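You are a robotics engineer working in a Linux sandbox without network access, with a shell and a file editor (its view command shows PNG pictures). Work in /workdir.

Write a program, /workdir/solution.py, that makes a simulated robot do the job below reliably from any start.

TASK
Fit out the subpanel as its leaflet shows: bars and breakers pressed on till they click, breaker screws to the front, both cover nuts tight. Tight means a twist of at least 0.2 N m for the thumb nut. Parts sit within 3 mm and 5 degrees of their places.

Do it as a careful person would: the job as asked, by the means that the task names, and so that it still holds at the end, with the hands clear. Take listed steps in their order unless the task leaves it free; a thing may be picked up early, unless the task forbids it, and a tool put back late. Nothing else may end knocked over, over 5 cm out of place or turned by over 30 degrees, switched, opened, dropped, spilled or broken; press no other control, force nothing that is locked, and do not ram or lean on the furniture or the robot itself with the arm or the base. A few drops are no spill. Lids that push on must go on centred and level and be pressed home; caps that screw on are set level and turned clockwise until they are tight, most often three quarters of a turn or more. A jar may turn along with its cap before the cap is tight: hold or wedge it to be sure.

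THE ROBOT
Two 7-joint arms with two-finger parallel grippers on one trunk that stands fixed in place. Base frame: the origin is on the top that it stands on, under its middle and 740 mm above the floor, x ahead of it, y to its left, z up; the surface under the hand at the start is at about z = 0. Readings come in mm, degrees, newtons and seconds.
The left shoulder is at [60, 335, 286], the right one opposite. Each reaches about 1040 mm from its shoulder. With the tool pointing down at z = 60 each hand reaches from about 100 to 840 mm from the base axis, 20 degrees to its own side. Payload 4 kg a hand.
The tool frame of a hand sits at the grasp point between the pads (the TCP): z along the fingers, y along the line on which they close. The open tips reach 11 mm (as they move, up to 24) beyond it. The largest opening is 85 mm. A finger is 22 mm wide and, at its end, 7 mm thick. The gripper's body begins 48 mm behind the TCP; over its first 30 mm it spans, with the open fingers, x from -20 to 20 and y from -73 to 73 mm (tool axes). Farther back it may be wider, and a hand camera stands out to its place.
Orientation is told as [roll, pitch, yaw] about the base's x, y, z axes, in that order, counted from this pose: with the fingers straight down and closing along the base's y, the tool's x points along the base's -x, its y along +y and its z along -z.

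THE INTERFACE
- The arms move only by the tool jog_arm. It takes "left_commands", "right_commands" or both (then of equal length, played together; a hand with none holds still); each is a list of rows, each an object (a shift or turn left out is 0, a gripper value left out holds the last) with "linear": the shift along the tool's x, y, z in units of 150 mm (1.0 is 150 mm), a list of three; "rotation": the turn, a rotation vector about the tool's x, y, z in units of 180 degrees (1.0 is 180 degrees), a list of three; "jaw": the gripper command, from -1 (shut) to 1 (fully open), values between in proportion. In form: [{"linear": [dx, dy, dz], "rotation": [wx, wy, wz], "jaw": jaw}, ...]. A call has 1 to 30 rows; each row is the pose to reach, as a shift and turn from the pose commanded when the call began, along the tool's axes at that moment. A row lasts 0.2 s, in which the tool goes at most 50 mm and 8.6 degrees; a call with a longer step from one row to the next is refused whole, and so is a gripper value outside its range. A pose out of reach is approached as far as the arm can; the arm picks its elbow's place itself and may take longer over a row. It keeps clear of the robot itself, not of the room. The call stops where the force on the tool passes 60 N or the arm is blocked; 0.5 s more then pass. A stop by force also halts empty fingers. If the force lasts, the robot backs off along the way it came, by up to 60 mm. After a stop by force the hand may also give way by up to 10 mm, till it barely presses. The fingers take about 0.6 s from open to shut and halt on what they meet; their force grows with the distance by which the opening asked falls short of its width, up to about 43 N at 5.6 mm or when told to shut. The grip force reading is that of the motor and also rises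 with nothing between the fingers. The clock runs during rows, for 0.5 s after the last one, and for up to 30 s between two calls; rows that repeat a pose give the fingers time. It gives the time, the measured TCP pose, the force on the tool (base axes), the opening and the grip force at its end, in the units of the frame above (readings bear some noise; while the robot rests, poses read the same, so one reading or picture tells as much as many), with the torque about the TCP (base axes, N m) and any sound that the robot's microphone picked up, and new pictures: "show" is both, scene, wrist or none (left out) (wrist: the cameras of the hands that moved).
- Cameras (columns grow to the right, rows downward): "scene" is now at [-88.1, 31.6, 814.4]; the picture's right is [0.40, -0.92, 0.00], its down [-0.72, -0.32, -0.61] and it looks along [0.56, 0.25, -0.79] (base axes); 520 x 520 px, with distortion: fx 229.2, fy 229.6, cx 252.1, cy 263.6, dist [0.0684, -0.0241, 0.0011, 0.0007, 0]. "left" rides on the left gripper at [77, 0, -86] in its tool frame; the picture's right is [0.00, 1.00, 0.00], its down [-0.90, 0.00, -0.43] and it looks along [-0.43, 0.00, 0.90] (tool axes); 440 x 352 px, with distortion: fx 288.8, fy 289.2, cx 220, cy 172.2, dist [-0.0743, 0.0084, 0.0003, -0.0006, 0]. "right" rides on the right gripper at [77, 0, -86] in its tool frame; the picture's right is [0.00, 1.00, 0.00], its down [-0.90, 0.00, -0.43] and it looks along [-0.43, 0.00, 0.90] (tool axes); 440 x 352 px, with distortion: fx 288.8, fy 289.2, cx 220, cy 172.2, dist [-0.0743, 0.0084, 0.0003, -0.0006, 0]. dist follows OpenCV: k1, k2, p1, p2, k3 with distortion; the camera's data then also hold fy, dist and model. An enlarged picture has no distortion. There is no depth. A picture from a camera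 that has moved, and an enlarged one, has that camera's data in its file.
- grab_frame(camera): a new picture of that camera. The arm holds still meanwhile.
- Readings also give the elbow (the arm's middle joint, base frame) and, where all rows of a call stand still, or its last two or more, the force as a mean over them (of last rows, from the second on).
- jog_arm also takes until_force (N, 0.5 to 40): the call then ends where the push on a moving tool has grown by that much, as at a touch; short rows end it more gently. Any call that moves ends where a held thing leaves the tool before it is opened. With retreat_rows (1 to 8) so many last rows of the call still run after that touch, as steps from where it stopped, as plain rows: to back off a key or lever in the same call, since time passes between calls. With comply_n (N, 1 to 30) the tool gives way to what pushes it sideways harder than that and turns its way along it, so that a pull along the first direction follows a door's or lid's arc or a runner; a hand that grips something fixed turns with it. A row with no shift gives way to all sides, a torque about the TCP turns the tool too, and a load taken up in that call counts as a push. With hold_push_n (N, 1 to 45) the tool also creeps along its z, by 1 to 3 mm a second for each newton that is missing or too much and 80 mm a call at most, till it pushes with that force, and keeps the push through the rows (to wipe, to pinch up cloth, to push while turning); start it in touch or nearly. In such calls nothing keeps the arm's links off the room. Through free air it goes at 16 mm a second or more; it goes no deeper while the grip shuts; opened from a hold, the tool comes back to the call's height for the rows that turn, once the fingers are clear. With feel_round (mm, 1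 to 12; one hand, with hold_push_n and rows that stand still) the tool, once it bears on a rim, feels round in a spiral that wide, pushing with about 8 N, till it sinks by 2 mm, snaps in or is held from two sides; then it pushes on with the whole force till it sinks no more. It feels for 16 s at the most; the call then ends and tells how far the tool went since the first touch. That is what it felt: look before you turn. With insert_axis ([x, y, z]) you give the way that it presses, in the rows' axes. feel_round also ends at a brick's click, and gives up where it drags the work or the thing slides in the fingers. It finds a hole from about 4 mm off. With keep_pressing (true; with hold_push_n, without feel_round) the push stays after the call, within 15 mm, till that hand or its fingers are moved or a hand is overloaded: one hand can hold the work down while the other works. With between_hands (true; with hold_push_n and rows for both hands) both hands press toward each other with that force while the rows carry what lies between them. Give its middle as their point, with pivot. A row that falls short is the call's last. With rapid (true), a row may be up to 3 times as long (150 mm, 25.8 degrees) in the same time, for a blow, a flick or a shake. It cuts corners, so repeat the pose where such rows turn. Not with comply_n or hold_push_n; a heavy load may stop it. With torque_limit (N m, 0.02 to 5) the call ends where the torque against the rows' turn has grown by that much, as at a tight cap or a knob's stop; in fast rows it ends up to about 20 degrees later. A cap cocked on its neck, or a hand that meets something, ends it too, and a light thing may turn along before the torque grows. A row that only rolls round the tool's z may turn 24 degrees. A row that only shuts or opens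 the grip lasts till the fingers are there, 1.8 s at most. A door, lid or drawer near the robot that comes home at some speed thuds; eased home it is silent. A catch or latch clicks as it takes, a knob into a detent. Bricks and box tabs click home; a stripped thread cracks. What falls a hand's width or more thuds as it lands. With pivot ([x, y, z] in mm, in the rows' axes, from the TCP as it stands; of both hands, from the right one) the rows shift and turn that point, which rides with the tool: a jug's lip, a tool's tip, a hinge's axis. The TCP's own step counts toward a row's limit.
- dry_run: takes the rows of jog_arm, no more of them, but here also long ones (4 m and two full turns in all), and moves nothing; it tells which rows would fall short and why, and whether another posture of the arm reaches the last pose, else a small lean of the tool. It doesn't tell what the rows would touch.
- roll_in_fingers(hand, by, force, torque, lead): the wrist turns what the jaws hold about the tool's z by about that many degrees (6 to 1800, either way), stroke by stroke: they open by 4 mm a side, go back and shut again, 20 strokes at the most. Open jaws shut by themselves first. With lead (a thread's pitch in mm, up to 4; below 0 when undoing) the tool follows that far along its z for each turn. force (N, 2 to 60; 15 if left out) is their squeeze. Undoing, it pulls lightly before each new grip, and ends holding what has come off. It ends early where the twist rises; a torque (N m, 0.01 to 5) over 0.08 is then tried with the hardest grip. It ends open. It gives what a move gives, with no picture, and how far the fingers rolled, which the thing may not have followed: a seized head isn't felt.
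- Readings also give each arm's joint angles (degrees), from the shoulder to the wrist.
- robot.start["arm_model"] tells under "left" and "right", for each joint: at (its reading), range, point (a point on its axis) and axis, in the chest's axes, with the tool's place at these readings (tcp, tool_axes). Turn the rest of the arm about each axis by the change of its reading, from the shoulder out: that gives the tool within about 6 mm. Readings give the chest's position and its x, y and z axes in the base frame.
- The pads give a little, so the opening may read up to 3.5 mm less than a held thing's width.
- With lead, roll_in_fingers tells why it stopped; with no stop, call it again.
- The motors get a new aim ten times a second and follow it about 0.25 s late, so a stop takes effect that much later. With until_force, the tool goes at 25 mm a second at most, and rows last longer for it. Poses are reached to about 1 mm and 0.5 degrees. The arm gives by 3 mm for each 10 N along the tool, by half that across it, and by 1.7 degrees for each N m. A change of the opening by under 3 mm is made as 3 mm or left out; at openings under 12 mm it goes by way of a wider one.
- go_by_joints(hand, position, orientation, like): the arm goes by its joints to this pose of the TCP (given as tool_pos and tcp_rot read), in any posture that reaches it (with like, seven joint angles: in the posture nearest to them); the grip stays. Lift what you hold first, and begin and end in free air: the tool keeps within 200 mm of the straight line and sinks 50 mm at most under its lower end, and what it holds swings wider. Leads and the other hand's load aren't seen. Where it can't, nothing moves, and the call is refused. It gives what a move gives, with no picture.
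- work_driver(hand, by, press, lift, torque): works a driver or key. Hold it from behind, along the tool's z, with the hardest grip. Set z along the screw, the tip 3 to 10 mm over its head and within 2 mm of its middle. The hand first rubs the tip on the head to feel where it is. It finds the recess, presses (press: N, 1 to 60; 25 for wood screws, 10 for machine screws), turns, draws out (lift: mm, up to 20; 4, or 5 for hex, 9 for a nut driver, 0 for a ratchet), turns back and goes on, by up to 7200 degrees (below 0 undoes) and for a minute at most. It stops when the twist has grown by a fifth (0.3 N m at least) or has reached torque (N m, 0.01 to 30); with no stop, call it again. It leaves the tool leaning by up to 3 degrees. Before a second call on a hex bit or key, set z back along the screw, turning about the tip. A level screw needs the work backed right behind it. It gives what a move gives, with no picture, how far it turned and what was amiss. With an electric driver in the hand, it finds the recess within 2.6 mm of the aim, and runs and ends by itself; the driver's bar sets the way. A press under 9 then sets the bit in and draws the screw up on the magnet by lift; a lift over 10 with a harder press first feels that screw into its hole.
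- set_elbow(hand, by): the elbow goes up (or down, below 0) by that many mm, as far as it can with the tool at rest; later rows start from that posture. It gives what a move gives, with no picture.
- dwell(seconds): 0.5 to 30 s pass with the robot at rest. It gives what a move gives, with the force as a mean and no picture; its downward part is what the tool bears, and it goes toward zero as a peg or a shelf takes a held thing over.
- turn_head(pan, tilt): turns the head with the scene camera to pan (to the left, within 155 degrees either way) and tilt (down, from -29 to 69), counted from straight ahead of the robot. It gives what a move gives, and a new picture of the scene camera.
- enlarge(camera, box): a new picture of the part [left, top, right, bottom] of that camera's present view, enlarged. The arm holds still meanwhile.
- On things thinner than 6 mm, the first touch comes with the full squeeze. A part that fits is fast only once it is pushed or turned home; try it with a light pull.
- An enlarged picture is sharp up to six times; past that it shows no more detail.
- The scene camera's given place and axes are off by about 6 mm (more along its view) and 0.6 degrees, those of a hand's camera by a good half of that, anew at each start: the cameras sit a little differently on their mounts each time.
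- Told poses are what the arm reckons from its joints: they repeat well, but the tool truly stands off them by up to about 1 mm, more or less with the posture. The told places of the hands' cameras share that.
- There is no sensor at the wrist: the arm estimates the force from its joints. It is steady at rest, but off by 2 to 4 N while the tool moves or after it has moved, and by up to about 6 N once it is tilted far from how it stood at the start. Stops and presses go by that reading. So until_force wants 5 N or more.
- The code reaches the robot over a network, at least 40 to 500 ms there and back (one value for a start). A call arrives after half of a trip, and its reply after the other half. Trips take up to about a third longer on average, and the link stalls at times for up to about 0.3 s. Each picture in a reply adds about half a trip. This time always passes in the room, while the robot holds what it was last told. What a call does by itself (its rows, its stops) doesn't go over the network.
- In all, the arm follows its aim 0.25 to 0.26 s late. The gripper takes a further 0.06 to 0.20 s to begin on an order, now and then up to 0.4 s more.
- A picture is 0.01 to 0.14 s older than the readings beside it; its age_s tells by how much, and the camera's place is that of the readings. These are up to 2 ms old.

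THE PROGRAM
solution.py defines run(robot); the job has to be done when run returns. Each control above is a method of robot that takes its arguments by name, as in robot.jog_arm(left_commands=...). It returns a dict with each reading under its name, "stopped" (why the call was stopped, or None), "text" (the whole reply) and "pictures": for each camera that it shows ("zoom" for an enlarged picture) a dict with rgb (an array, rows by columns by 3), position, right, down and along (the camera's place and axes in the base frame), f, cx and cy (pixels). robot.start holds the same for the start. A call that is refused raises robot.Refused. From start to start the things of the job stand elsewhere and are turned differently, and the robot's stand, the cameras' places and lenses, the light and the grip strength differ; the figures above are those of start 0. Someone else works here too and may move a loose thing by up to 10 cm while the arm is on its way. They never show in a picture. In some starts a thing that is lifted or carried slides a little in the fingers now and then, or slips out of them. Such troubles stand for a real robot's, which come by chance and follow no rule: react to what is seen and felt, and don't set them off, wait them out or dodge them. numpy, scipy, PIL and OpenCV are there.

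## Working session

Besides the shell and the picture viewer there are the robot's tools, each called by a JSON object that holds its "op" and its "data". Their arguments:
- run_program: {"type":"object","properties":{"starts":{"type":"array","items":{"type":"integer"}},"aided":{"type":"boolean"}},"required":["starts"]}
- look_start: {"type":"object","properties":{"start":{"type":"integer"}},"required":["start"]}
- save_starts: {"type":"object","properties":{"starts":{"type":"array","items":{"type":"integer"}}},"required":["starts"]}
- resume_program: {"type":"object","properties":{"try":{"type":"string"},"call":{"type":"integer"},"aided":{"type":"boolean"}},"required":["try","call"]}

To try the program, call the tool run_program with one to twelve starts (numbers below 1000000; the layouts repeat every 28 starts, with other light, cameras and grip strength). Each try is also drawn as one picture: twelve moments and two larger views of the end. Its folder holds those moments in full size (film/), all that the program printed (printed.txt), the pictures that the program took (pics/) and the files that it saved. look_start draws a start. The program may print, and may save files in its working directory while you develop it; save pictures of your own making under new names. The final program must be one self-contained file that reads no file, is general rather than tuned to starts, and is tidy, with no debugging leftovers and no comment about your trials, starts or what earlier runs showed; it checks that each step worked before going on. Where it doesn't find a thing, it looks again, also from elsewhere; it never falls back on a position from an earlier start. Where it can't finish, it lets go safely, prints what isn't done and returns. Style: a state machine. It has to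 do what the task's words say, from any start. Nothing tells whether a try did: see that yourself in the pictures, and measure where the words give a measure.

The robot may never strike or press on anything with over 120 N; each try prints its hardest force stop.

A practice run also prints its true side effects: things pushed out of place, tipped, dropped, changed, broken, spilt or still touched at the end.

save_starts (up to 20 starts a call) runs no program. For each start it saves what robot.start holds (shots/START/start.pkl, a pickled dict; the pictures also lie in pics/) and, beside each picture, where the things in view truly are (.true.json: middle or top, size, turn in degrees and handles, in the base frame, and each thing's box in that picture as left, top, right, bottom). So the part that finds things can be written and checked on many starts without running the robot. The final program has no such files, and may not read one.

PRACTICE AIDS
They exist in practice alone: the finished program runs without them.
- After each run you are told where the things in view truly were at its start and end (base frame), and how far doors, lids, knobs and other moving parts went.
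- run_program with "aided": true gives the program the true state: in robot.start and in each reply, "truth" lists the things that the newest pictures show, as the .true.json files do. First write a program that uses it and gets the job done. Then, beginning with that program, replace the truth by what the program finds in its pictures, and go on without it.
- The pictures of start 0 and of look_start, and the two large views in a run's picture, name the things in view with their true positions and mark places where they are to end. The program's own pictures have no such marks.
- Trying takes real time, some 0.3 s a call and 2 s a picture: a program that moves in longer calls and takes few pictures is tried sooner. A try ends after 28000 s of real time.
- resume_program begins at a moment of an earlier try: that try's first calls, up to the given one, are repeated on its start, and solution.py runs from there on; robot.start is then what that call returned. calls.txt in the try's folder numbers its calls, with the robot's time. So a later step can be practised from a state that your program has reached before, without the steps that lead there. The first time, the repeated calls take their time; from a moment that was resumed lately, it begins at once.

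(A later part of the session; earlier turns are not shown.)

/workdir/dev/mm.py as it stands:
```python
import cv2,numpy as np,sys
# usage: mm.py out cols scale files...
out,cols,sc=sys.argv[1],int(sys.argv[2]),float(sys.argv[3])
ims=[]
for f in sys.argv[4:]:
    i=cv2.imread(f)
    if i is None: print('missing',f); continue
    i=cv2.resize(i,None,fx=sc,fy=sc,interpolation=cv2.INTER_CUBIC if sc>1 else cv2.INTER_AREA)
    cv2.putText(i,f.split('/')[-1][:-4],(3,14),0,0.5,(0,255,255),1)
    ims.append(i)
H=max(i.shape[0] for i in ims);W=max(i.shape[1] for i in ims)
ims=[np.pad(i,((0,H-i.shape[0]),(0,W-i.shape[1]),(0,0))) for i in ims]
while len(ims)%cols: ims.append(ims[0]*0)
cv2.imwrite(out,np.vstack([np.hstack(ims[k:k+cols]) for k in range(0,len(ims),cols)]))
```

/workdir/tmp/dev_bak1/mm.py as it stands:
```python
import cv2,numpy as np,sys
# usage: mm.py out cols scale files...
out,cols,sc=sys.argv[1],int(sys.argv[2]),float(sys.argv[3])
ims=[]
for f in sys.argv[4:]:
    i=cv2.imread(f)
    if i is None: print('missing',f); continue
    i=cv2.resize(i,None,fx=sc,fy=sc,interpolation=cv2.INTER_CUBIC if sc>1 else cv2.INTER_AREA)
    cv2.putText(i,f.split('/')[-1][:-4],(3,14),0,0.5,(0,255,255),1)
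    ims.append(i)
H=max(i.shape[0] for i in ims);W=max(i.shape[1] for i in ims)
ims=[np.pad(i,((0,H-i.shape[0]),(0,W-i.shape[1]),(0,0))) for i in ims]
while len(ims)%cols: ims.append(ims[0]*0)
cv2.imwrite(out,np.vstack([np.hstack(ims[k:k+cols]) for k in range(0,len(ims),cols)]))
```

```bash
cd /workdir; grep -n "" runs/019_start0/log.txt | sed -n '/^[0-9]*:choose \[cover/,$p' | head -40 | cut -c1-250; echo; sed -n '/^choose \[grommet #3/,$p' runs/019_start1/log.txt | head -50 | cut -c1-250
```

```text
917:choose [cover #18] t=920 effort=0
918:     plan fit cover [247.7 230.4  -0.1] yaw 88 w 22/36 spin 88 lean [25.  -0.8] to [548.9 214.1]
919:inspect [cover #18] t=920 effort=1
920:   509 t=924 jog_17 p=[296.5 203.6 128.5] s=53 l=[ 14. -10.] e=[0. 0. 0.] F=[1.2 2.4 0.7] w=85.1 g=0.1 stopped in row 12 (left hand): the arm was blocked (forearm on something outside); the commanded pose is now t left hand out of reach, approach
921:  TROUBLE stopped in row 12 (left hand): the arm was blocked (forearm on something outside); the commanded pose is now the measured one
922:recover [cover #18] t=924 effort=4
923:search [cover #18] t=924 effort=4
924:choose [cover #18] t=924 effort=4
925:     plan fit cover [247.7 230.4  -0.1] yaw 88 w 22/36 spin 88 lean [25.  -0.8] to [548.9 214.1]
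926:inspect [cover #18] t=924 effort=5
927:   510 t=925 jog_8 p=[292.  198.8 135.4] s=55 l=[ 13. -11.] e=[0. 0. 0.] F=[-0.1  0.2 -0.2] w=85.1 g=0.0 stopped in row 2 (left hand): the arm was blocked (forearm on something outside); the commanded pose is now th left hand out of reach, approa
928:  TROUBLE stopped in row 2 (left hand): the arm was blocked (forearm on something outside); the commanded pose is now the measured one
929:recover [cover #18] t=925 effort=8
930:search [cover #18] t=925 effort=8
931:choose [cover #18] t=925 effort=8
932:     plan fit cover [247.7 230.4  -0.1] yaw 88 w 22/36 spin 88 lean [25.  -0.8] to [548.9 214.1]
933:inspect [cover #18] t=925 effort=9
934:   511 t=926 jog_8 p=[281.3 205.1 132. ] s=59 l=[15. -9.] e=[ 61.8 -19.8  12.5] F=[ 0.7  1.5 -0.3] w=85.1 g=0.1  left hand out of reach, approached as far as the arm can: row 2 (row 2: joint 6, 7 at its end (1 is at the shoulder); short by 11.0 m
935:   512 t=927 jog_7 p=[280.7 206.9 132.1] s=59 l=[15. -9.] e=[ 61.2 -18.   12.6] F=[ 2.   2.  -0.2] w=85.1 g=0.2  left hand out of reach, approached as far as the arm can: row 1 (row 1: joint 6, 7 at its end (1 is at the shoulder); short by 9.0 mm
936:  TROUBLE the arm fell short of its aim
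937:recover [cover #18] t=927 effort=12
938:search [cover #18] t=927 effort=12
939:choose [cover #18] t=927 effort=12
940:     plan fit cover [247.7 230.4  -0.1] yaw 88 w 22/36 spin 88 lean [25.  -0.8] to [548.9 214.1]
941:inspect [cover #18] t=927 effort=13
942:   513 t=928 jog_7 p=[278.9 208.1 132. ] s=60 l=[15. -9.] e=[ 59.4 -16.8  12.5] F=[ 3.9 -2.2 -0.7] w=85.1 g=0.0  left hand out of reach, approached as far as the arm can: row 1 (row 1: joint 6, 7 at its end (1 is at the shoulder); short by 9.0 mm
943:   514 t=929 jog_7 p=[276.8 209.4 132.3] s=60 l=[15. -9.] e=[ 57.3 -15.5  12.8] F=[ 2.2 -1.1  0.4] w=85.1 g=0.2  left hand out of reach, approached as far as the arm can: row 1 (row 1: joint 6, 7 at its end (1 is at the shoulder); short by 9.0 mm
944:  TROUBLE the arm fell short of its aim
945:recover [cover #18] t=929 effort=16
946:search [cover #18] t=929 effort=16
947:choose [cover #18] t=929 effort=16
948:     plan fit cover [247.7 230.4  -0.1] yaw 88 w 22/36 spin 88 lean [25.  -0.8] to [548.9 214.1]
949:inspect [cover #18] t=929 effort=17
950:   515 t=930 jog_7 p=[275.3 210.8 132.1] s=61 l=[15. -9.] e=[ 55.8 -14.1  12.6] F=[ 2.8 -1.3  1.3] w=85.1 g=0.1  left hand out of reach, approached as far as the arm can: row 1 (row 1: joint 6, 7 at its end (1 is at the shoulder); short by 8.0 mm
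951:   516 t=931 jog_7 p=[274.5 212.3 132.1] s=61 l=[15. -9.] e=[ 55.  -12.6  12.6] F=[ 0.3 -2.2  1.7] w=85.1 g=0.0  left hand out of reach, approached as far as the arm can: row 1 (row 1: joint 6, 7 at its end (1 is at the shoulder); short by 8.0 mm
952:  TROUBLE the arm fell short of its aim
953:recover [cover #18] t=931 effort=20
954:search [cover #18] t=931 effort=20
955:choose [cover #18] t=931 effort=20
956:     plan fit cover [247.7 230.4  -0.1] yaw 88 w 22/36 spin 88 lean [25.  -0.8] to [548.9 214.1]

choose [grommet #3] t=156 effort=0
     plan fit grommet [709.8 362.2  -0.5] yaw -3 w 13/27 spin -3 lean [-0.1  0. ] to [440.1 303.9]
inspect [grommet #3] t=156 effort=1
   80 t=159 jog_6 p=[710.3 361.8 117.3] s=-3 l=[ 0. -0.] e=[ 0.4 -0.4  0.1] F=[-1.8 -1.1  1.5] w=85.3 g=0.1  
   look v021_inspect f=419 call 81
     confirm grommet [709.8 362.2] -> grommet score 0.93 sight 0.98 moved [-0.1 -0.3 -0.1][ 0.   0.  -0.2] True 
     take_in v021_inspect 0.8s fallen=False new [] gone [] missing {}
choose [grommet #3] t=159 effort=1
     plan fit grommet [709.7 361.9  -0.6] yaw -4 w 13/27 spin -4 lean [-0.   0.1] to [440.1 303.9]
grasp [grommet #3] t=159 effort=2
   82 t=162 jog_2 p=[709.9 361.8 116.9] s=-3 l=[-0. -0.] e=[ 0.1 -0.1 -0.2] F=[-2.  -1.   1.4] w=26.4 g=0.2  
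   83 t=166 jog_18T p=[709.9 361.5  34.6] s=-3 l=[-0. -0.] e=[ 0.1 -0.4 -0.4] F=[-1.  -0.7  0.6] w=26.4 g=0.1  
   look v022_grasp f=798 call 84
     measure grommet score 0.71 sight 1.00 moved [-0.2 -0.2  0.1][ 0.  0. -0.]
   85 t=168 jog_2 p=[710.  361.4  35. ] s=-3 l=[-0. -0.] e=[ 0.2 -0.5  0. ] F=[-1.  -0.6  0.7] w=12.8 g=47.5  
carry [grommet #3] t=168 effort=2
   86 t=169 jog_3 p=[709.7 361.8  36.9] s=-3 l=[-0. -0.] e=[-0.1 -0.1 -0.1] F=[-0.8 -1.1  0. ] w=12.8 g=47.6  
   87 t=171 jog_6 p=[710.  361.7 127.5] s=-3 l=[-0. -0.] e=[ 0.2 -0.2 -0.6] F=[-0.3 -0.6  0.8] w=12.8 g=47.7  
   88 t=174 jog_9 p=[439.8 304.4 128.2] s=-0 l=[ 0. -0.] e=[-0.7  0.7  0.1] F=[-0.9 -0.6  0.5] w=12.8 g=47.7  
   look v023_carry f=553 call 89
     held grommet change [-6.4 -1.2 -0.1][ 0.3 21.9  0.1] scores [0.32, 0.33, 0.08, 0.36, 0.31, 0.3, 0.31, 0.39, 0.51, 0.31, 0.34] sight 0.87
align [grommet #3] t=174 effort=2
   90 t=176 jog_2 p=[440.7 303.8 134.2] s=-0 l=[-0. -0.] e=[0.2 0.1 0.1] F=[-1.2 -1.4 -0.2] w=12.8 g=47.5  
   91 t=177 jog_4 p=[433.6 305.1 128.5] s=-0 l=[ -0. -22.] e=[ 0.2 -0.   0.3] F=[-1.4 -1.3  1.3] w=12.8 g=48.3  
   92 t=180 jog_8T p=[434.  304.9  96.5] s=-0 l=[ -0. -22.] e=[ 0.6 -0.2  0.8] F=[-1.9 -2.   0.9] w=12.8 g=47.8  
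   look v024_align f=629 call 93
     held grommet change [0. 0. 0.][0. 0. 0.] scores [0.0] sight 0.85
     box support 0.93 change [-0.3 -0.8 -0.4][0.1 0.  0. ]
   94 t=181 jog_2T p=[433.2 303.8  94.1] s=-0 l=[ -0. -22.] e=[ 0.2 -0.3  0.6] F=[-0.5 -1.7  0.3] w=12.8 g=48.1  
insert [grommet #3] t=181 effort=2
     start [-0.  -0.3 31.5][-0.1  0.2 -0. ]
   95 t=183 jog_10T p=[432.8 304.5  85.2] s=-0 l=[ -0. -22.] e=[0. 0. 0.] F=[-1.7 -0.8  0.6] w=12.8 g=47.5 TOUCH 
   96 t=184 jog_5 p=[432.5 304.1  85.1] s=-0 l=[ -0. -22.] e=[-1.1 -0.3  6.7] F=[-9.3 -0.1 18.7] w=12.8 g=47.6  
   97 t=185 jog_2 p=[433.  303.2  85.2] s=-0 l=[ -0. -22.] e=[ 0.5 -0.9  0.1] F=[-1.4 -0.2  0.6] w=12.8 g=47.7  
   98 t=187 jog_4 p=[433.1 303.   95.8] s=-0 l=[ -0. -22.] e=[ 0.6 -1.1  0.4] F=[-1.1 -1.   0.4] w=12.8 g=48.0  
     end [ 0.1 -1.1 33.3][-0.1 -0.2  0.1]
align [grommet #3] t=187 effort=2
   99 t=188 jog_2T p=[434.1 304.6  95.7] s=-0 l=[ -1. -22.] e=[ 0.7 -0.5 -0. ] F=[-2.  -0.2  0.5] w=12.8 g=48.3  
   look v025_align f=627 call 100
     held grommet change [-3.6  0.2  0.4][ 0.  22.1  0.1] scores [0.0, 0.11, 0.19, 0.0, 0.14, 0.35, 0.36, 0.35, 0.43, 0.23, 0.21] sight 0.84
     box support 0.84 change [-0.  -0.7 -0.4][0.1 0.  0.1]
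   101 t=191 jog_5T p=[430.5 304.2  93.6] s=-1 l=[ -1. -29.] e=[6.4 0.2 4.2] F=[-2.4 -1.6 -0.4] w=12.8 g=47.3  left hand out of reach, approached as far as the arm can: row 2 (row 2: joint 4 at its end (1 is at the shoulder); short by 2.0 mm and 4.0 
   102 t=192 jog_2T p=[431.6 304.4  93.4] s=-0 l=[ -1. -29.] e=[6.6 0.4 5.4] F=[-2.3 -1.7  1.1] w=12.8 g=47.8  
   103 t=194 jog_2T p=[432.4 304.2  93.8] s=-0 l=[ -0. -29.] e=[7.4 0.5 7. ] F=[-1.2 -1.5 -1.2] w=12.8 g=47.2  
   104 t=195 jog_2T p=[434.  303.5  93.7] s=-0 l=[ -0. -30.] e=[9.7 0.  8.5] F=[-2.2 -1.9 -0.4] w=12.8 g=48.0  left hand out of reach, approached as far as the arm can: row 2 (row 2: joint 4 at its end (1 is at the shoulder); short by 3.0 mm and 1.0 
insert [grommet #3] t=195 effort=2
     start [ 1.7 -0.3 32.3][ 0.3 14.3 -0. ]
   105 t=196 jog_10T p=[434.2 303.7  87.3] s=-0 l=[ -0. -29.] e=[ 9.9  0.2 37.5] F=[-1.5 -1.8  0.5] w=12.8 g=48.0  left hand out of reach, approached as far as the arm can: row 3 (row 3: joint 4 at its end (1 is at the shoulder); short by 6.0 mm and 
   106 t=198 jog_5 p=[433.1 303.7  84.6] s=-0 l=[ -0. -29.] e=[ 8.   0.3 41.4] F=[-2.9  0.   8.6] w=12.8 g=48.0  
   107 t=199 jog_4 p=[432.8 303.6  84.4] s=-0 l=[ -0. -29.] e=[ 7.2  0.2 45.2] F=[-7.7  0.7 16.6] w=12.8 g=48.0  left hand out of reach, approached as far as the arm can: row 3 (row 3: joint 4 at its end (1 is at the shoulder); short by 3.0 mm and 0.
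```

View /workdir/runs/019_start0/film.png

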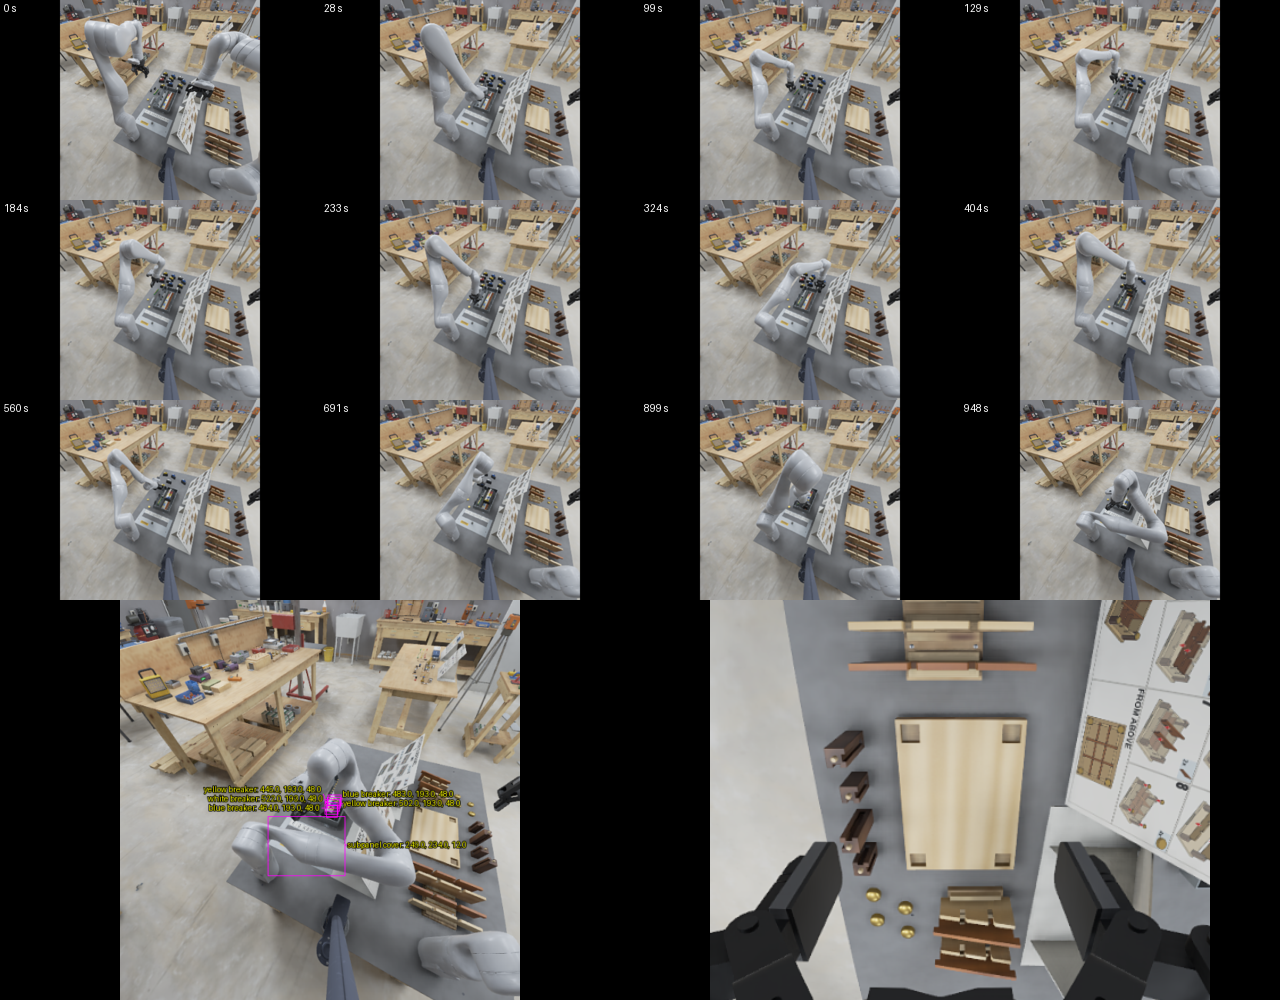

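```bash
cd /workdir; sed -n '/^choose \[grommet #3/,$p' runs/019_start1/log.txt | sed -n '51,75p' | cut -c1-220; for s in 0 1 3 4; do echo == $s; grep -E "held " runs/019_start$s/log.txt | cut -c6-170; done; cd runs/019_start1; python ../../dev/mm.py /workdir/tmp/m.png 3 0.8 v022_grasp.jpg v023_carry.jpg v024_align.jpg v025_align.jpg v018*.jpg v013*.jpg
```

```text
   108 t=200 jog_2 p=[432.6 303.7  84.3] s=-0 l=[ -0. -30.] e=[ 6.9  0.3 46.7] F=[-8.1 -0.1 18.2] w=12.8 g=47.9  
   109 t=202 jog_4 p=[456.1 303.4 118.6] s=-0 l=[ -0. -10.] e=[23.5 -0.3 34.3] F=[ 0.  -1.2  0.8] w=12.8 g=47.7  
   110 t=204 jog_7 p=[447.8 303.5  96.2] s=-0 l=[ -0. -10.] e=[15.2 -0.2 35.5] F=[-1.  -1.1  0.4] w=12.8 g=47.8  
     end [ 3.3 -0.5 34.2][-0.2 34.5  0.1]
align [grommet #3] t=204 effort=2
  TROUBLE the grommet sits badly in the fingers
recover [grommet #3] t=204 effort=5
   111 t=205 jog_4 p=[447.8 303.6 137.3] s=-0 l=[ -0. -10.] e=[0.  0.1 0.7] F=[-1.6 -1.1  0.9] w=12.8 g=47.9  
set_down [grommet #3] t=205 effort=5
   112 t=207 jog_6 p=[569.  386.6 124.3] s=-1 l=[ -1. -44.] e=[ 0.6 -0.1  0.3] F=[-2.4 -1.9  0.2] w=12.8 g=47.3  
   113 t=213 jog_26T p=[568.9 387.1  35.9] s=-1 l=[ -1. -44.] e=[0. 0. 0.] F=[-1.7 -0.6  0.6] w=12.8 g=47.7 TOUCH 
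  TROUBLE the grommet met something on its way down
recover [grommet #3] t=213 effort=8
   114 t=215 jog_6 p=[568.6 387.  124.5] s=-1 l=[ -1. -44.] e=[-0.3 -0.1  0.5] F=[-2.3 -0.7 -0.5] w=12.8 g=47.7  
set_down [grommet #3] t=215 effort=8
   115 t=216 jog_3 p=[532.1 422.8 124.1] s=-0 l=[ -1. -44.] e=[-0.5 -0.   0.1] F=[-2.  -2.6  0.1] w=12.8 g=48.0  
   116 t=222 jog_26T p=[532.5 422.4  36.3] s=-0 l=[ -1. -44.] e=[0. 0. 0.] F=[-1.9 -0.4  1.3] w=12.8 g=47.6 TOUCH 
  TROUBLE the grommet met something on its way down
recover [grommet #3] t=222 effort=11
   117 t=224 jog_6 p=[532.9 422.2 123.8] s=-0 l=[ -1. -44.] e=[ 0.4 -0.2 -0.2] F=[-1.9 -1.  -0.2] w=12.8 g=48.0  
set_down [grommet #3] t=224 effort=11
   118 t=227 jog_11 p=[519.7 380.4 123.6] s=-45 l=[-32. -31.] e=[-0.1  0.4 -0.4] F=[-2.6 -1.   0.8] w=12.8 g=47.7  
   119 t=232 jog_26T p=[519.5 380.7  39.8] s=-45 l=[-32. -31.] e=[0. 0. 0.] F=[-2.2  0.9  1.2] w=12.8 g=47.5 TOUCH 
  TROUBLE the grommet met something on its way down
recover [grommet #3] t=232 effort=14
== 0
held grommet change [-0.4 -0.3 -0.6][-0.3  0.3 -0. ] scores [0.32, 0.32, 0.3, 0.33, 0.19, 0.31, 0.32, 0.31, 0.0, 0.23, 0.17] sight 0.87
held grommet change [-0.2 -0.3 -0. ][ 0.2  0.1 -0.2] scores [0.37] sight 0.86
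held grommet change [-0.3 -1.  -0.5][-0.2  0.3  0.1] scores [0.32, 0.32, 0.3, 0.31, 0.32, 0.3, 0.32, 0.3, 0.3, 0.0, 0.0] sight 0.86
held grommet change [-0.1  0.1 -0. ][ 0.1 -0.2  0.1] scores [0.35] sight 0.86
held grommet change [-0.2 -0.4 -0.8][ 0.2  0.3 -0.1] scores [0.85, 0.85, 0.0, 0.0, 0.43, 0.85, 0.85, 0.59, 0.31, 0.3, 0.3] sight 0.96
held grommet change [ 0.1 -0.6  0.4][-0.1  0.4 -0.4] scores [0.53, 0.53, 0.03, 0.53, 0.34, 0.53, 0.54, 0.4, 0.45, 0.27, 0.18] sight 0.86
held grommet change [-0.  -0.2 -0.1][ 0.  -0.   0.1] scores [0.42] sight 0.86
held neutral bar change [-0.6  0.4  0.4][ 0.5  0.6 -0.1] scores [0.31, 0.23, 0.2, 0.22, 0.0, 0.0, 0.19, 0.19, 0.11, 0.29, 0.2] sight 0.94
held neutral bar change [-0.3  0.5  0.5][ 0.3 -0.4  0. ] scores [0.39] sight 0.93
held ground bar change [-1.4  1.2  0.1][-0.3  0.  -0.2] scores [0.88, 0.88, 0.65, 0.86, 0.73, 0.87, 0.88, 0.51, 0.53, 0.24, 0.24] sight 0.93
held ground bar change [ 1.2 -0.4  0.1][-1.2  0.2 -0. ] scores [0.85] sight 0.93
held main change [ 0.9 -1.8  0.5][-0.5 -0.3  0. ] scores [0.71, 0.71, 0.38, 0.42, 0.39, 0.71, 0.7, 0.5, 0.7, 0.31, 0.31] sight 0.82
held main change [-0.   0.1 -0.2][ 0.2 -0.2 -0.1] scores [0.69] sight 0.82
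held red change [ 0.3 -0.6 -0.6][-0.1 -0.  -0.2] scores [0.78, 0.77, 0.51, 0.4, 0.47, 0.78, 0.78, 0.56, 0.77, 0.41, 0.37] sight 0.74
held red change [-0.1 -0.4  0.1][-0.1  0.2 -0.1] scores [0.81] sight 0.74
held yellow change [ 0.3 -1.4 -0.2][-0.3  0.1 -0.3] scores [0.85, 0.85, 0.39, 0.42, 0.46, 0.85, 0.84, 0.52, 0.79, 0.39, 0.33] sight 0.78
held yellow change [-0.9  0.5  0.1][0.  0.3 0.1] scores [0.88] sight 0.77
held yellow change [-0.1 -2.6  0.7][-0.2  0.  -0.4] scores [0.83, 0.84, 0.3, 0.32, 0.4, 0.61, 0.87, 0.57, 0.62, 0.38, 0.33] sight 0.66
held yellow change [0.1 0.9 0.5][-0.  0.  0.] scores [0.85] sight 0.66
held white change [ 0.1 -0.3  2.8][-0.3  0.2 -0.1] scores [0.72, 0.76, 0.3, 0.35, 0.33, 0.76, 0.7, 0.5, 0.51, 0.39, 0.29] sight 0.67
held white change [ 2.   0.1 -2.5][ 0.  -2.3 -0.2] scores [0.6] sight 0.67
held blue change [ 0.  -1.4  0.3][-0.1  0.1  0.2] scores [0.79, 0.79, 0.33, 0.33, 0.35, 0.6, 0.79, 0.52, 0.54, 0.33, 0.32] sight 0.83
held blue change [ 0.3 -0.1  1. ][-0.2  0.4  0. ] scores [0.81] sight 0.68
held white change [ 1.  -1.  -0.6][ 0.3  0.3 -0.6] scores [0.82, 0.82, 0.47, 0.43, 0.42, 0.83, 0.83, 0.6, 0.41, 0.73, 0.32] sight 0.67
held white change [ 0.  -1.1 -0.4][ 0.1  0.1 -0.3] scores [0.71, 0.7, 0.35, 0.45, 0.0, 0.7, 0.73, 0.58, 0.74, 0.27, 0.3] sight 0.88
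held white change [-1.  -0.1  0.5][-0.1  1.3  0.1] scores [0.73] sight 0.67
held yellow change [-0.3 -1.3  0. ][-0.2 -0.  -0.1] scores [0.82, 0.82, 0.55, 0.55, 0.47, 0.81, 0.82, 0.81, 0.82, 0.37, 0.37] sight 0.77
held yellow change [-0.2 -0.9 -0.7][ 0.1  0.2 -0.1] scores [0.75, 0.75, 0.34, 0.5, 0.4, 0.64, 0.75, 0.63, 0.72, 0.56, 0.37] sight 0.87
held yellow change [-0.8 -0.6  0.6][-0.1  1.3  0.1] scores [0.81] sight 0.67
held blue change [ 0.1 -1.  -0.3][ 0.2  0.  -0.4] scores [0.87, 0.71, 0.33, 0.29, 0.34, 0.86, 0.61, 0.54, 0.5, 0.57, 0.25] sight 0.64
held blue change [-0.2 -0.9 -0.6][ 0.1  0.1 -0.3] scores [0.78, 0.78, 0.35, 0.42, 0.52, 0.62, 0.78, 0.62, 0.59, 0.33, 0.36] sight 0.87
held blue change [ 0.6 -0.   0.5][ 0.3  0.3 -0.1] scores [0.8] sight 0.64
held blue change [ 0.6 -0.2 -0.8][ 0.4  0.2 -0.2] scores [0.87, 0.88, 0.5, 0.5, 0.5, 0.87, 0.88, 0.64, 0.88, 0.4, 0.63] sight 0.67
held blue change [-0.4 -1.  -1.2][-0.1  0.3 -0.4] scores [0.82, 0.82, 0.39, 0.38, 0.41, 0.82, 0.82, 0.62, 0.81, 0.55, 0.35] sight 0.87
held blue change [ 0.8 -0.9  2.2][-0.7  0.4  0.6] scores [0.77] sight 0.64
held yellow change [ 0.5 -1.2 -1.5][ 0.3  0.1 -0.5] scores [0.89, 0.58, 0.22, 0.5, 0.52, 0.82, 0.89, 0.63, 0.89, 0.76, 0.73] sight 0.67
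held yellow change [ 0.3 -0.5 -0.4][-0.1  0.1 -0. ] scores [0.81, 0.8, 0.41, 0.41, 0.49, 0.8, 0.81, 0.63, 0.83, 0.32, 0.38] sight 0.87
held yellow change [-0.7 -0.7  1.2][0.1 1.6 0.1] scores [0.82] sight 0.63
held blank change [-0.7 -0.7 -4.4][-0.1  0.5  0.6] scores [0.75, 0.75, 0.48, 0.49, 0.47, 0.56, 0.64, 0.42, 0.55, 0.39, 0.37] sight 0.77
held blank change [ 0.2 -0.   0.1][-0.1  0.1 -0.2] scores [0.82] sight 0.78
held blank change [-0.8  0.4 -2.7][ 0.3  1.1 -0. ] scores [0.88, 0.88, 0.52, 0.4, 0.58, 0.88, 0.69, 0.26, 0.74, 0.37, 0.39] sight 0.75
== 1
held grommet change [-0.7 -1.2 -0.8][ 0.1  0.3 -0.4] scores [0.34, 0.33, 0.32, 0.34, 0.21, 0.33, 0.32, 0.35, 0.08, 0.0, 0.0] sight 0.85
held grommet change [0.3 0.3 0.1][ 0.1 -0.1 -0.2] scores [0.41] sight 0.86
held grommet change [-0.1 -0.7 -4.2][-0.1  0.2 -0.3] scores [0.39, 0.38, 0.39, 0.41, 0.2, 0.24, 0.39, 0.36, 0.4, 0.13, 0.0] sight 0.86
held grommet change [-0.1  0.4  0.1][ 0.1 -0.  -0.1] scores [0.4] sight 0.84
held grommet change [-6.4 -1.2 -0.1][ 0.3 21.9  0.1] scores [0.32, 0.33, 0.08, 0.36, 0.31, 0.3, 0.31, 0.39, 0.51, 0.31, 0.34] sight 0.87
held grommet change [0. 0. 0.][0. 0. 0.] scores [0.0] sight 0.85
held grommet change [-3.6  0.2  0.4][ 0.  22.1  0.1] scores [0.0, 0.11, 0.19, 0.0, 0.14, 0.35, 0.36, 0.35, 0.43, 0.23, 0.21] sight 0.84
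== 3
held grommet change [ 0.8 -0.9 -0.3][ 0.  -0.2 -0.1] scores [0.39, 0.39, 0.0, 0.39, 0.38, 0.39, 0.4, 0.35, 0.35, 0.37, 0.09] sight 0.85
held grommet change [-0.1  0.1 -0.1][ 0.1 -0.1 -2.1] scores [0.41] sight 0.86
held grommet change [ 0.2 -0.3 -1. ][0.2 0.3 0.2] scores [0.42, 0.42, 0.42, 0.42, 0.39, 0.27, 0.43, 0.36, 0.38, 0.18, 0.18] sight 0.86
held grommet change [-0.2 -0.3  0.1][-0.1  0.  -0. ] scores [0.46] sight 0.85
held grommet change [ 0.3  0.7 -0.8][-0.1 -0.3  0.1] scores [0.4, 0.4, 0.32, 0.41, 0.19, 0.4, 0.41, 0.35, 0.36, 0.15, 0.0] sight 0.86
held grommet change [ 0.  -0.2  0.3][ 0.   0.  -0.1] scores [0.44] sight 0.85
held neutral bar change [ 0.3 -0.3  1. ][-1.  -0.3  0.1] scores [0.36, 0.29, 0.32, 0.2, 0.16, 0.22, 0.25, 0.2, 0.26, 0.28, 0.23] sight 0.94
held neutral bar change [-0.7 -0.4 -0.7][-0.1  0.6  0. ] scores [0.39] sight 0.94
held ground bar change [ 1.3  0.6 -0.7][-0.3 -0.3 -0.1] scores [0.87, 0.87, 0.78, 0.68, 0.57, 0.88, 0.86, 0.67, 0.7, 0.2, 0.2] sight 0.70
held ground bar change [ 0.6 -0.6  1.3][ 1.1 -0.1 -0.2] scores [0.88, 0.88, 0.59, 0.65, 0.6, 0.89, 0.88, 0.59, 0.58, 0.26, 0.21] sight 0.93
held ground bar change [0.  0.2 0. ][ 0.5 -0.1  0.1] scores [0.87] sight 0.93
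held main change [ 0.3 -0.6 -0.1][-0.1  0.1 -0.1] scores [0.68, 0.68, 0.43, 0.37, 0.31, 0.68, 0.68, 0.44, 0.68, 0.29, 0.28] sight 0.81
held main change [-0.3  0.4 -0.2][ 0.  -0.1  0.1] scores [0.66] sight 0.81
held red change [ 0.4 -0.2  0.1][ 0.2 -0.1 -0.2] scores [0.79, 0.79, 0.46, 0.49, 0.47, 0.79, 0.79, 0.56, 0.66, 0.39, 0.32] sight 0.75
held red change [-0.9 -0.1 -0.2][-0.2  0.4 -0.1] scores [0.84] sight 0.75
held yellow change [-1.4 -0.4 -9.2][ 0.1  0.9 -0. ] scores [0.86, 0.86, 0.86, 0.87, 0.42, 0.52, 0.65, 0.51, 0.46, 0.35, 0.37] sight 0.87
held yellow change [-0.3 -0.1 -0.2][-0.1  0.6  0.1] scores [0.86] sight 0.70
held yellow change [-0.2 -0.1 -0.4][0.  0.1 0.1] scores [0.8, 0.8, 0.34, 0.35, 0.46, 0.8, 0.81, 0.5, 0.65, 0.41, 0.33] sight 0.78
held yellow change [ 0.  -0.   0.1][-0.   0.1 -0.1] scores [0.86] sight 0.77
held white change [-8.1 -0.6  0. ][ 0.   8.4 -0.3] scores [0.73, 0.78, 0.25, 0.29, 0.32, 0.53, 0.83, 0.5, 0.45, 0.44, 0.3] sight 0.69
held white change [-1.2 -0.4 -0.6][-0.   0.3 -0.6] scores [0.77, 0.76, 0.38, 0.31, 0.39, 0.59, 0.76, 0.54, 0.31, 0.34, 0.32] sight 0.84
held white change [0.2 1.  0.6][-0.1  1.   0.2] scores [0.78] sight 0.67
held blue change [-0.2 -0.3  0.1][-0.2  0.3  0.1] scores [0.79, 0.8, 0.3, 0.32, 0.31, 0.57, 0.79, 0.5, 0.79, 0.33, 0.32] sight 0.83
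held blue change [-0.3  0.   0.3][-0.   0.4 -0.1] scores [0.83] sight 0.69
9 t=676 jog_6 p=[965.7 123.9 159.1] s=-15 l=[-13. -48.] e=[0. 0. 0.] F=[-2.7 -0.4  0.7] w=12.0 g=2.5 stopped in row 6 (left hand): the held thing left the tool; the 
UBLE stopped in row 6 (left hand): the held thing left the tool; the commanded pose is now the measured one
== 4
held grommet change [0.2 0.1 0.4][0.1 0.2 0.1] scores [0.4, 0.4, 0.2, 0.25, 0.4, 0.41, 0.41, 0.4, 0.34, 0.17, 0.26] sight 0.86
held grommet change [-0.1  0.1 -0.5][-0.1 -0.  -1.4] scores [0.4] sight 0.86
held grommet change [-0.1 -0.7 -0.6][ 0.1 -0.2 -1.9] scores [0.34, 0.33, 0.32, 0.33, 0.33, 0.32, 0.33, 0.35, 0.33, 0.16, 0.0] sight 0.86
held grommet change [-0.  -0.4 -0.1][ 0.1  0.2 -2.1] scores [0.39] sight 0.85
held grommet change [0.4 0.8 0.3][-0.1 -0.4  4. ] scores [0.44, 0.44, 0.12, 0.43, 0.28, 0.43, 0.44, 0.38, 0.37, 0.3, 0.21] sight 0.87
held grommet change [-0.1  0.9 -0.5][0.1 0.2 0.2] scores [0.54, 0.54, 0.11, 0.27, 0.53, 0.53, 0.54, 0.42, 0.51, 0.3, 0.16] sight 0.85
held grommet change [-0.2 -0.1  0.5][-0.3  0.1 -0.2] scores [0.45] sight 0.85
held neutral bar change [0. 0. 0.][0. 0. 0.] scores [0.04, 0.05, 0.14, 0.1, 0.0, 0.06, 0.09, 0.0, 0.0, 0.11, 0.28] sight 0.81
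held neutral bar change [ 0.2 -0.2  1.3][-0.7 -0.   0.2] scores [0.36, 0.34, 0.3, 0.19, 0.16, 0.0, 0.33, 0.17, 0.24, 0.3, 0.2] sight 0.93
held neutral bar change [-0.3 -0.2 -0.5][-0.2  0.3 -0. ] scores [0.41] sight 0.93
held ground bar change [ 0.6 -0.5 -0.5][ 0.  -0.8  0.4] scores [0.91, 0.91, 0.84, 0.76, 0.85, 0.91, 0.91, 0.91, 0.83, 0.14, 0.17] sight 0.86
held ground bar change [0.6 0.5 0.5][ 0.8 -0.2  0.1] scores [0.9, 0.9, 0.66, 0.87, 0.66, 0.9, 0.9, 0.58, 0.58, 0.23, 0.24] sight 0.94
held ground bar change [0.2 0.1 0.4][ 0.5 -0.1 -0. ] scores [0.89] sight 0.93
held main change [ 0.3 -0.1  0.1][-0.3  0.1  0.2] scores [0.69, 0.7, 0.7, 0.37, 0.34, 0.69, 0.69, 0.44, 0.69, 0.29, 0.28] sight 0.84
held main change [ 0.4 -0.2  0.3][-0.2 -0.3  0.1] scores [0.66] sight 0.84
held red change [-0.1 -0.4 -0.2][ 0.   0.  -0.2] scores [0.8, 0.81, 0.42, 0.47, 0.5, 0.81, 0.8, 0.57, 0.8, 0.39, 0.35] sight 0.77
held red change [-0.4  0.   0.2][-0.2  0.1  0.1] scores [0.83] sight 0.76
held yellow change [-0.2  0.4 -0.3][0.2 0.1 0.1] scores [0.85, 0.85, 0.38, 0.39, 0.39, 0.85, 0.86, 0.57, 0.85, 0.39, 0.4] sight 0.83
held yellow change [-0.  -0.4 -0. ][-0.3  0.4 -0.1] scores [0.84] sight 0.70
held yellow change [-13.2   0.2  -0.4][ 0.3 13.3  0.1] scores [0.73, 0.73, 0.47, 0.3, 0.39, 0.67, 0.79, 0.57, 0.88, 0.43, 0.35] sight 0.75
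held yellow change [ 0.6 -0.2  0.1][0.1 0.  0.1] scores [0.82, 0.82, 0.77, 0.41, 0.35, 0.6, 0.83, 0.61, 0.5, 0.35, 0.39] sight 0.92
held yellow change [-0.8 -0.   0.6][-0.   1.2 -0.3] scores [0.84] sight 0.73
held white change [ 1.3 -0.3  0.9][ 0.4 -0.9  0.5] scores [0.87, 0.85, 0.37, 0.28, 0.32, 0.6, 0.83, 0.48, 0.58, 0.42, 0.43] sight 0.69
held white change [ 0.   0.1 -0.6][-0.1 -0.1 -0.2] scores [0.69] sight 0.68
held blue change [-0.9  0.9  0.4][0.3 0.2 0.1] scores [0.79, 0.79, 0.29, 0.35, 0.35, 0.53, 0.79, 0.56, 0.79, 0.38, 0.29] sight 0.82
held blue change [ 0.  -0.2  0.4][-0.2  0.4  0.1] scores [0.82] sight 0.69
held white change [ 0.4 -0.6 -1. ][-0.  -0.3  0.1] scores [0.85, 0.51, 0.44, 0.48, 0.39, 0.84, 0.84, 0.57, 0.33, 0.71, 0.4] sight 0.68
held white change [-0.   1.   0.6][ 0.4  0.7 -0.1] scores [0.72, 0.71, 0.44, 0.37, 0.0, 0.71, 0.74, 0.5, 0.73, 0.38, 0.31] sight 0.87
held white change [-0.8 -0.9 -0.3][-0.4  0.8  0. ] scores [0.75] sight 0.66
held yellow change [-12.4   0.2   0.2][ 0.2 12.7  0.1] scores [0.81, 0.8, 0.48, 0.35, 0.37, 0.71, 0.79, 0.59, 0.9, 0.4, 0.41] sight 0.74
held yellow change [-0.2 -0.5 -0.4][ 0.1  0.1 -0.4] scores [0.82, 0.84, 0.31, 0.39, 0.34, 0.63, 0.84, 0.58, 0.79, 0.34, 0.36] sight 0.85
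held yellow change [-0.9  0.1  0.5][-0.1  1.1 -0.1] scores [0.82] sight 0.66
held blue change [1.2 0.1 0.3][ 0.2 -0.9  0.1] scores [0.84, 0.84, 0.65, 0.32, 0.3, 0.83, 0.69, 0.52, 0.55, 0.36, 0.4] sight 0.73
held blue change [2.5 0.1 0.4][-0.1 -2.4 -0. ] scores [0.71] sight 0.75
held blue change [-9.4 -0.2  0.9][-0.   9.2  0.2] scores [0.77, 0.78, 0.37, 0.37, 0.26, 0.78, 0.82, 0.59, 0.53, 0.31, 0.32] sight 0.75
held blue change [ 0.2 -0.5 -0.7][ 0.1  0.  -0.1] scores [0.85, 0.87, 0.42, 0.49, 0.5, 0.86, 0.85, 0.84, 0.48, 0.44, 0.69] sight 0.68
held blue change [-0.9 -0.4 -0.5][-0.2  0.4  0.2] scores [0.83, 0.84, 0.36, 0.36, 0.47, 0.84, 0.82, 0.62, 0.57, 0.31, 0.79] sight 0.87
held blue change [ 0.4 -0.   1.2][-0.2  0.3  0.6] scores [0.8] sight 0.66
held yellow change [-0.3  0.4  0.2][0.1 0.1 0.3] scores [0.96, 0.96, 0.45, 0.46, 0.44, 0.96, 0.96, 0.54, 0.96, 0.66, 0.63] sight 0.71
held yellow change [ 0.   0.4 -0.6][ 0.1  0.2 -0.1] scores [0.81, 0.81, 0.82, 0.4, 0.48, 0.8, 0.83, 0.62, 0.82, 0.31, 0.36] sight 0.87
held yellow change [-0.4 -0.1  0.6][-0.1  0.9 -0.1] scores [0.85] sight 0.66
held blank change [ 2.6 -1.2 -1. ][-0.7 -4.2 -0. ] scores [0.66, 0.51, 0.51, 0.53, 0.38, 0.66, 0.65, 0.52, 0.65, 0.42, 0.41] sight 0.80
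held blank change [-2.7  0.9  0.6][ 0.7  4.2 -0.1] scores [0.85] sight 0.77
held cover change [ 0.4 -0.1 -0.1][ 0.2 -0.  -0. ] scores [0.8, 0.8, 0.59, 0.81, 0.72, 0.59, 0.39, 0.43, 0.29, 0.24, 0.27] sight 0.31
held cover change [0.1 0.1 0.3][-0.1 -0.  -0.1] scores [0.83] sight 0.32
held nut change [-3.9  0.1 -5.4][  0.  -11.3  -0. ] scores [0.63, 0.62, 0.28, 0.5, 0.51, 0.74, 0.57, 0.73, 0.71, 0.57, 0.58] sight 0.98
held nut change [-3.1  0.4 -5.2][  0. -11.   0.] scores [0.62, 0.66, 0.12, 0.52, 0.53, 0.75, 0.54, 0.67, 0.71, 0.6, 0.59] sight 0.98
held nut change [-4.3  0.1 -5.5][  0.1 -11.8  -0. ] scores [0.58, 0.62, 0.26, 0.3, 0.53, 0.73, 0.54, 0.64, 0.66, 0.55, 0.57] sight 0.99
held nut change [-4.   0.1 -5.6][  0.1 -11.8  -0. ] scores [0.6, 0.66, 0.27, 0.5, 0.53, 0.75, 0.53, 0.67, 0.72, 0.5, 0.65] sight 0.98
held nut change [0.7 0.9 0.9][  0.3 -22.    0. ] scores [0.64, 0.63, 0.32, 0.32, 0.51, 0.71, 0.52, 0.71, 0.68, 0.52, 0.59] sight 0.98
held nut change [-2.1  0.1  4.4][-0.  29.   0.1] scores [0.54, 0.63, 0.32, 0.5, 0.55, 0.76, 0.54, 0.64, 0.78, 0.49, 0.63] sight 0.98
```

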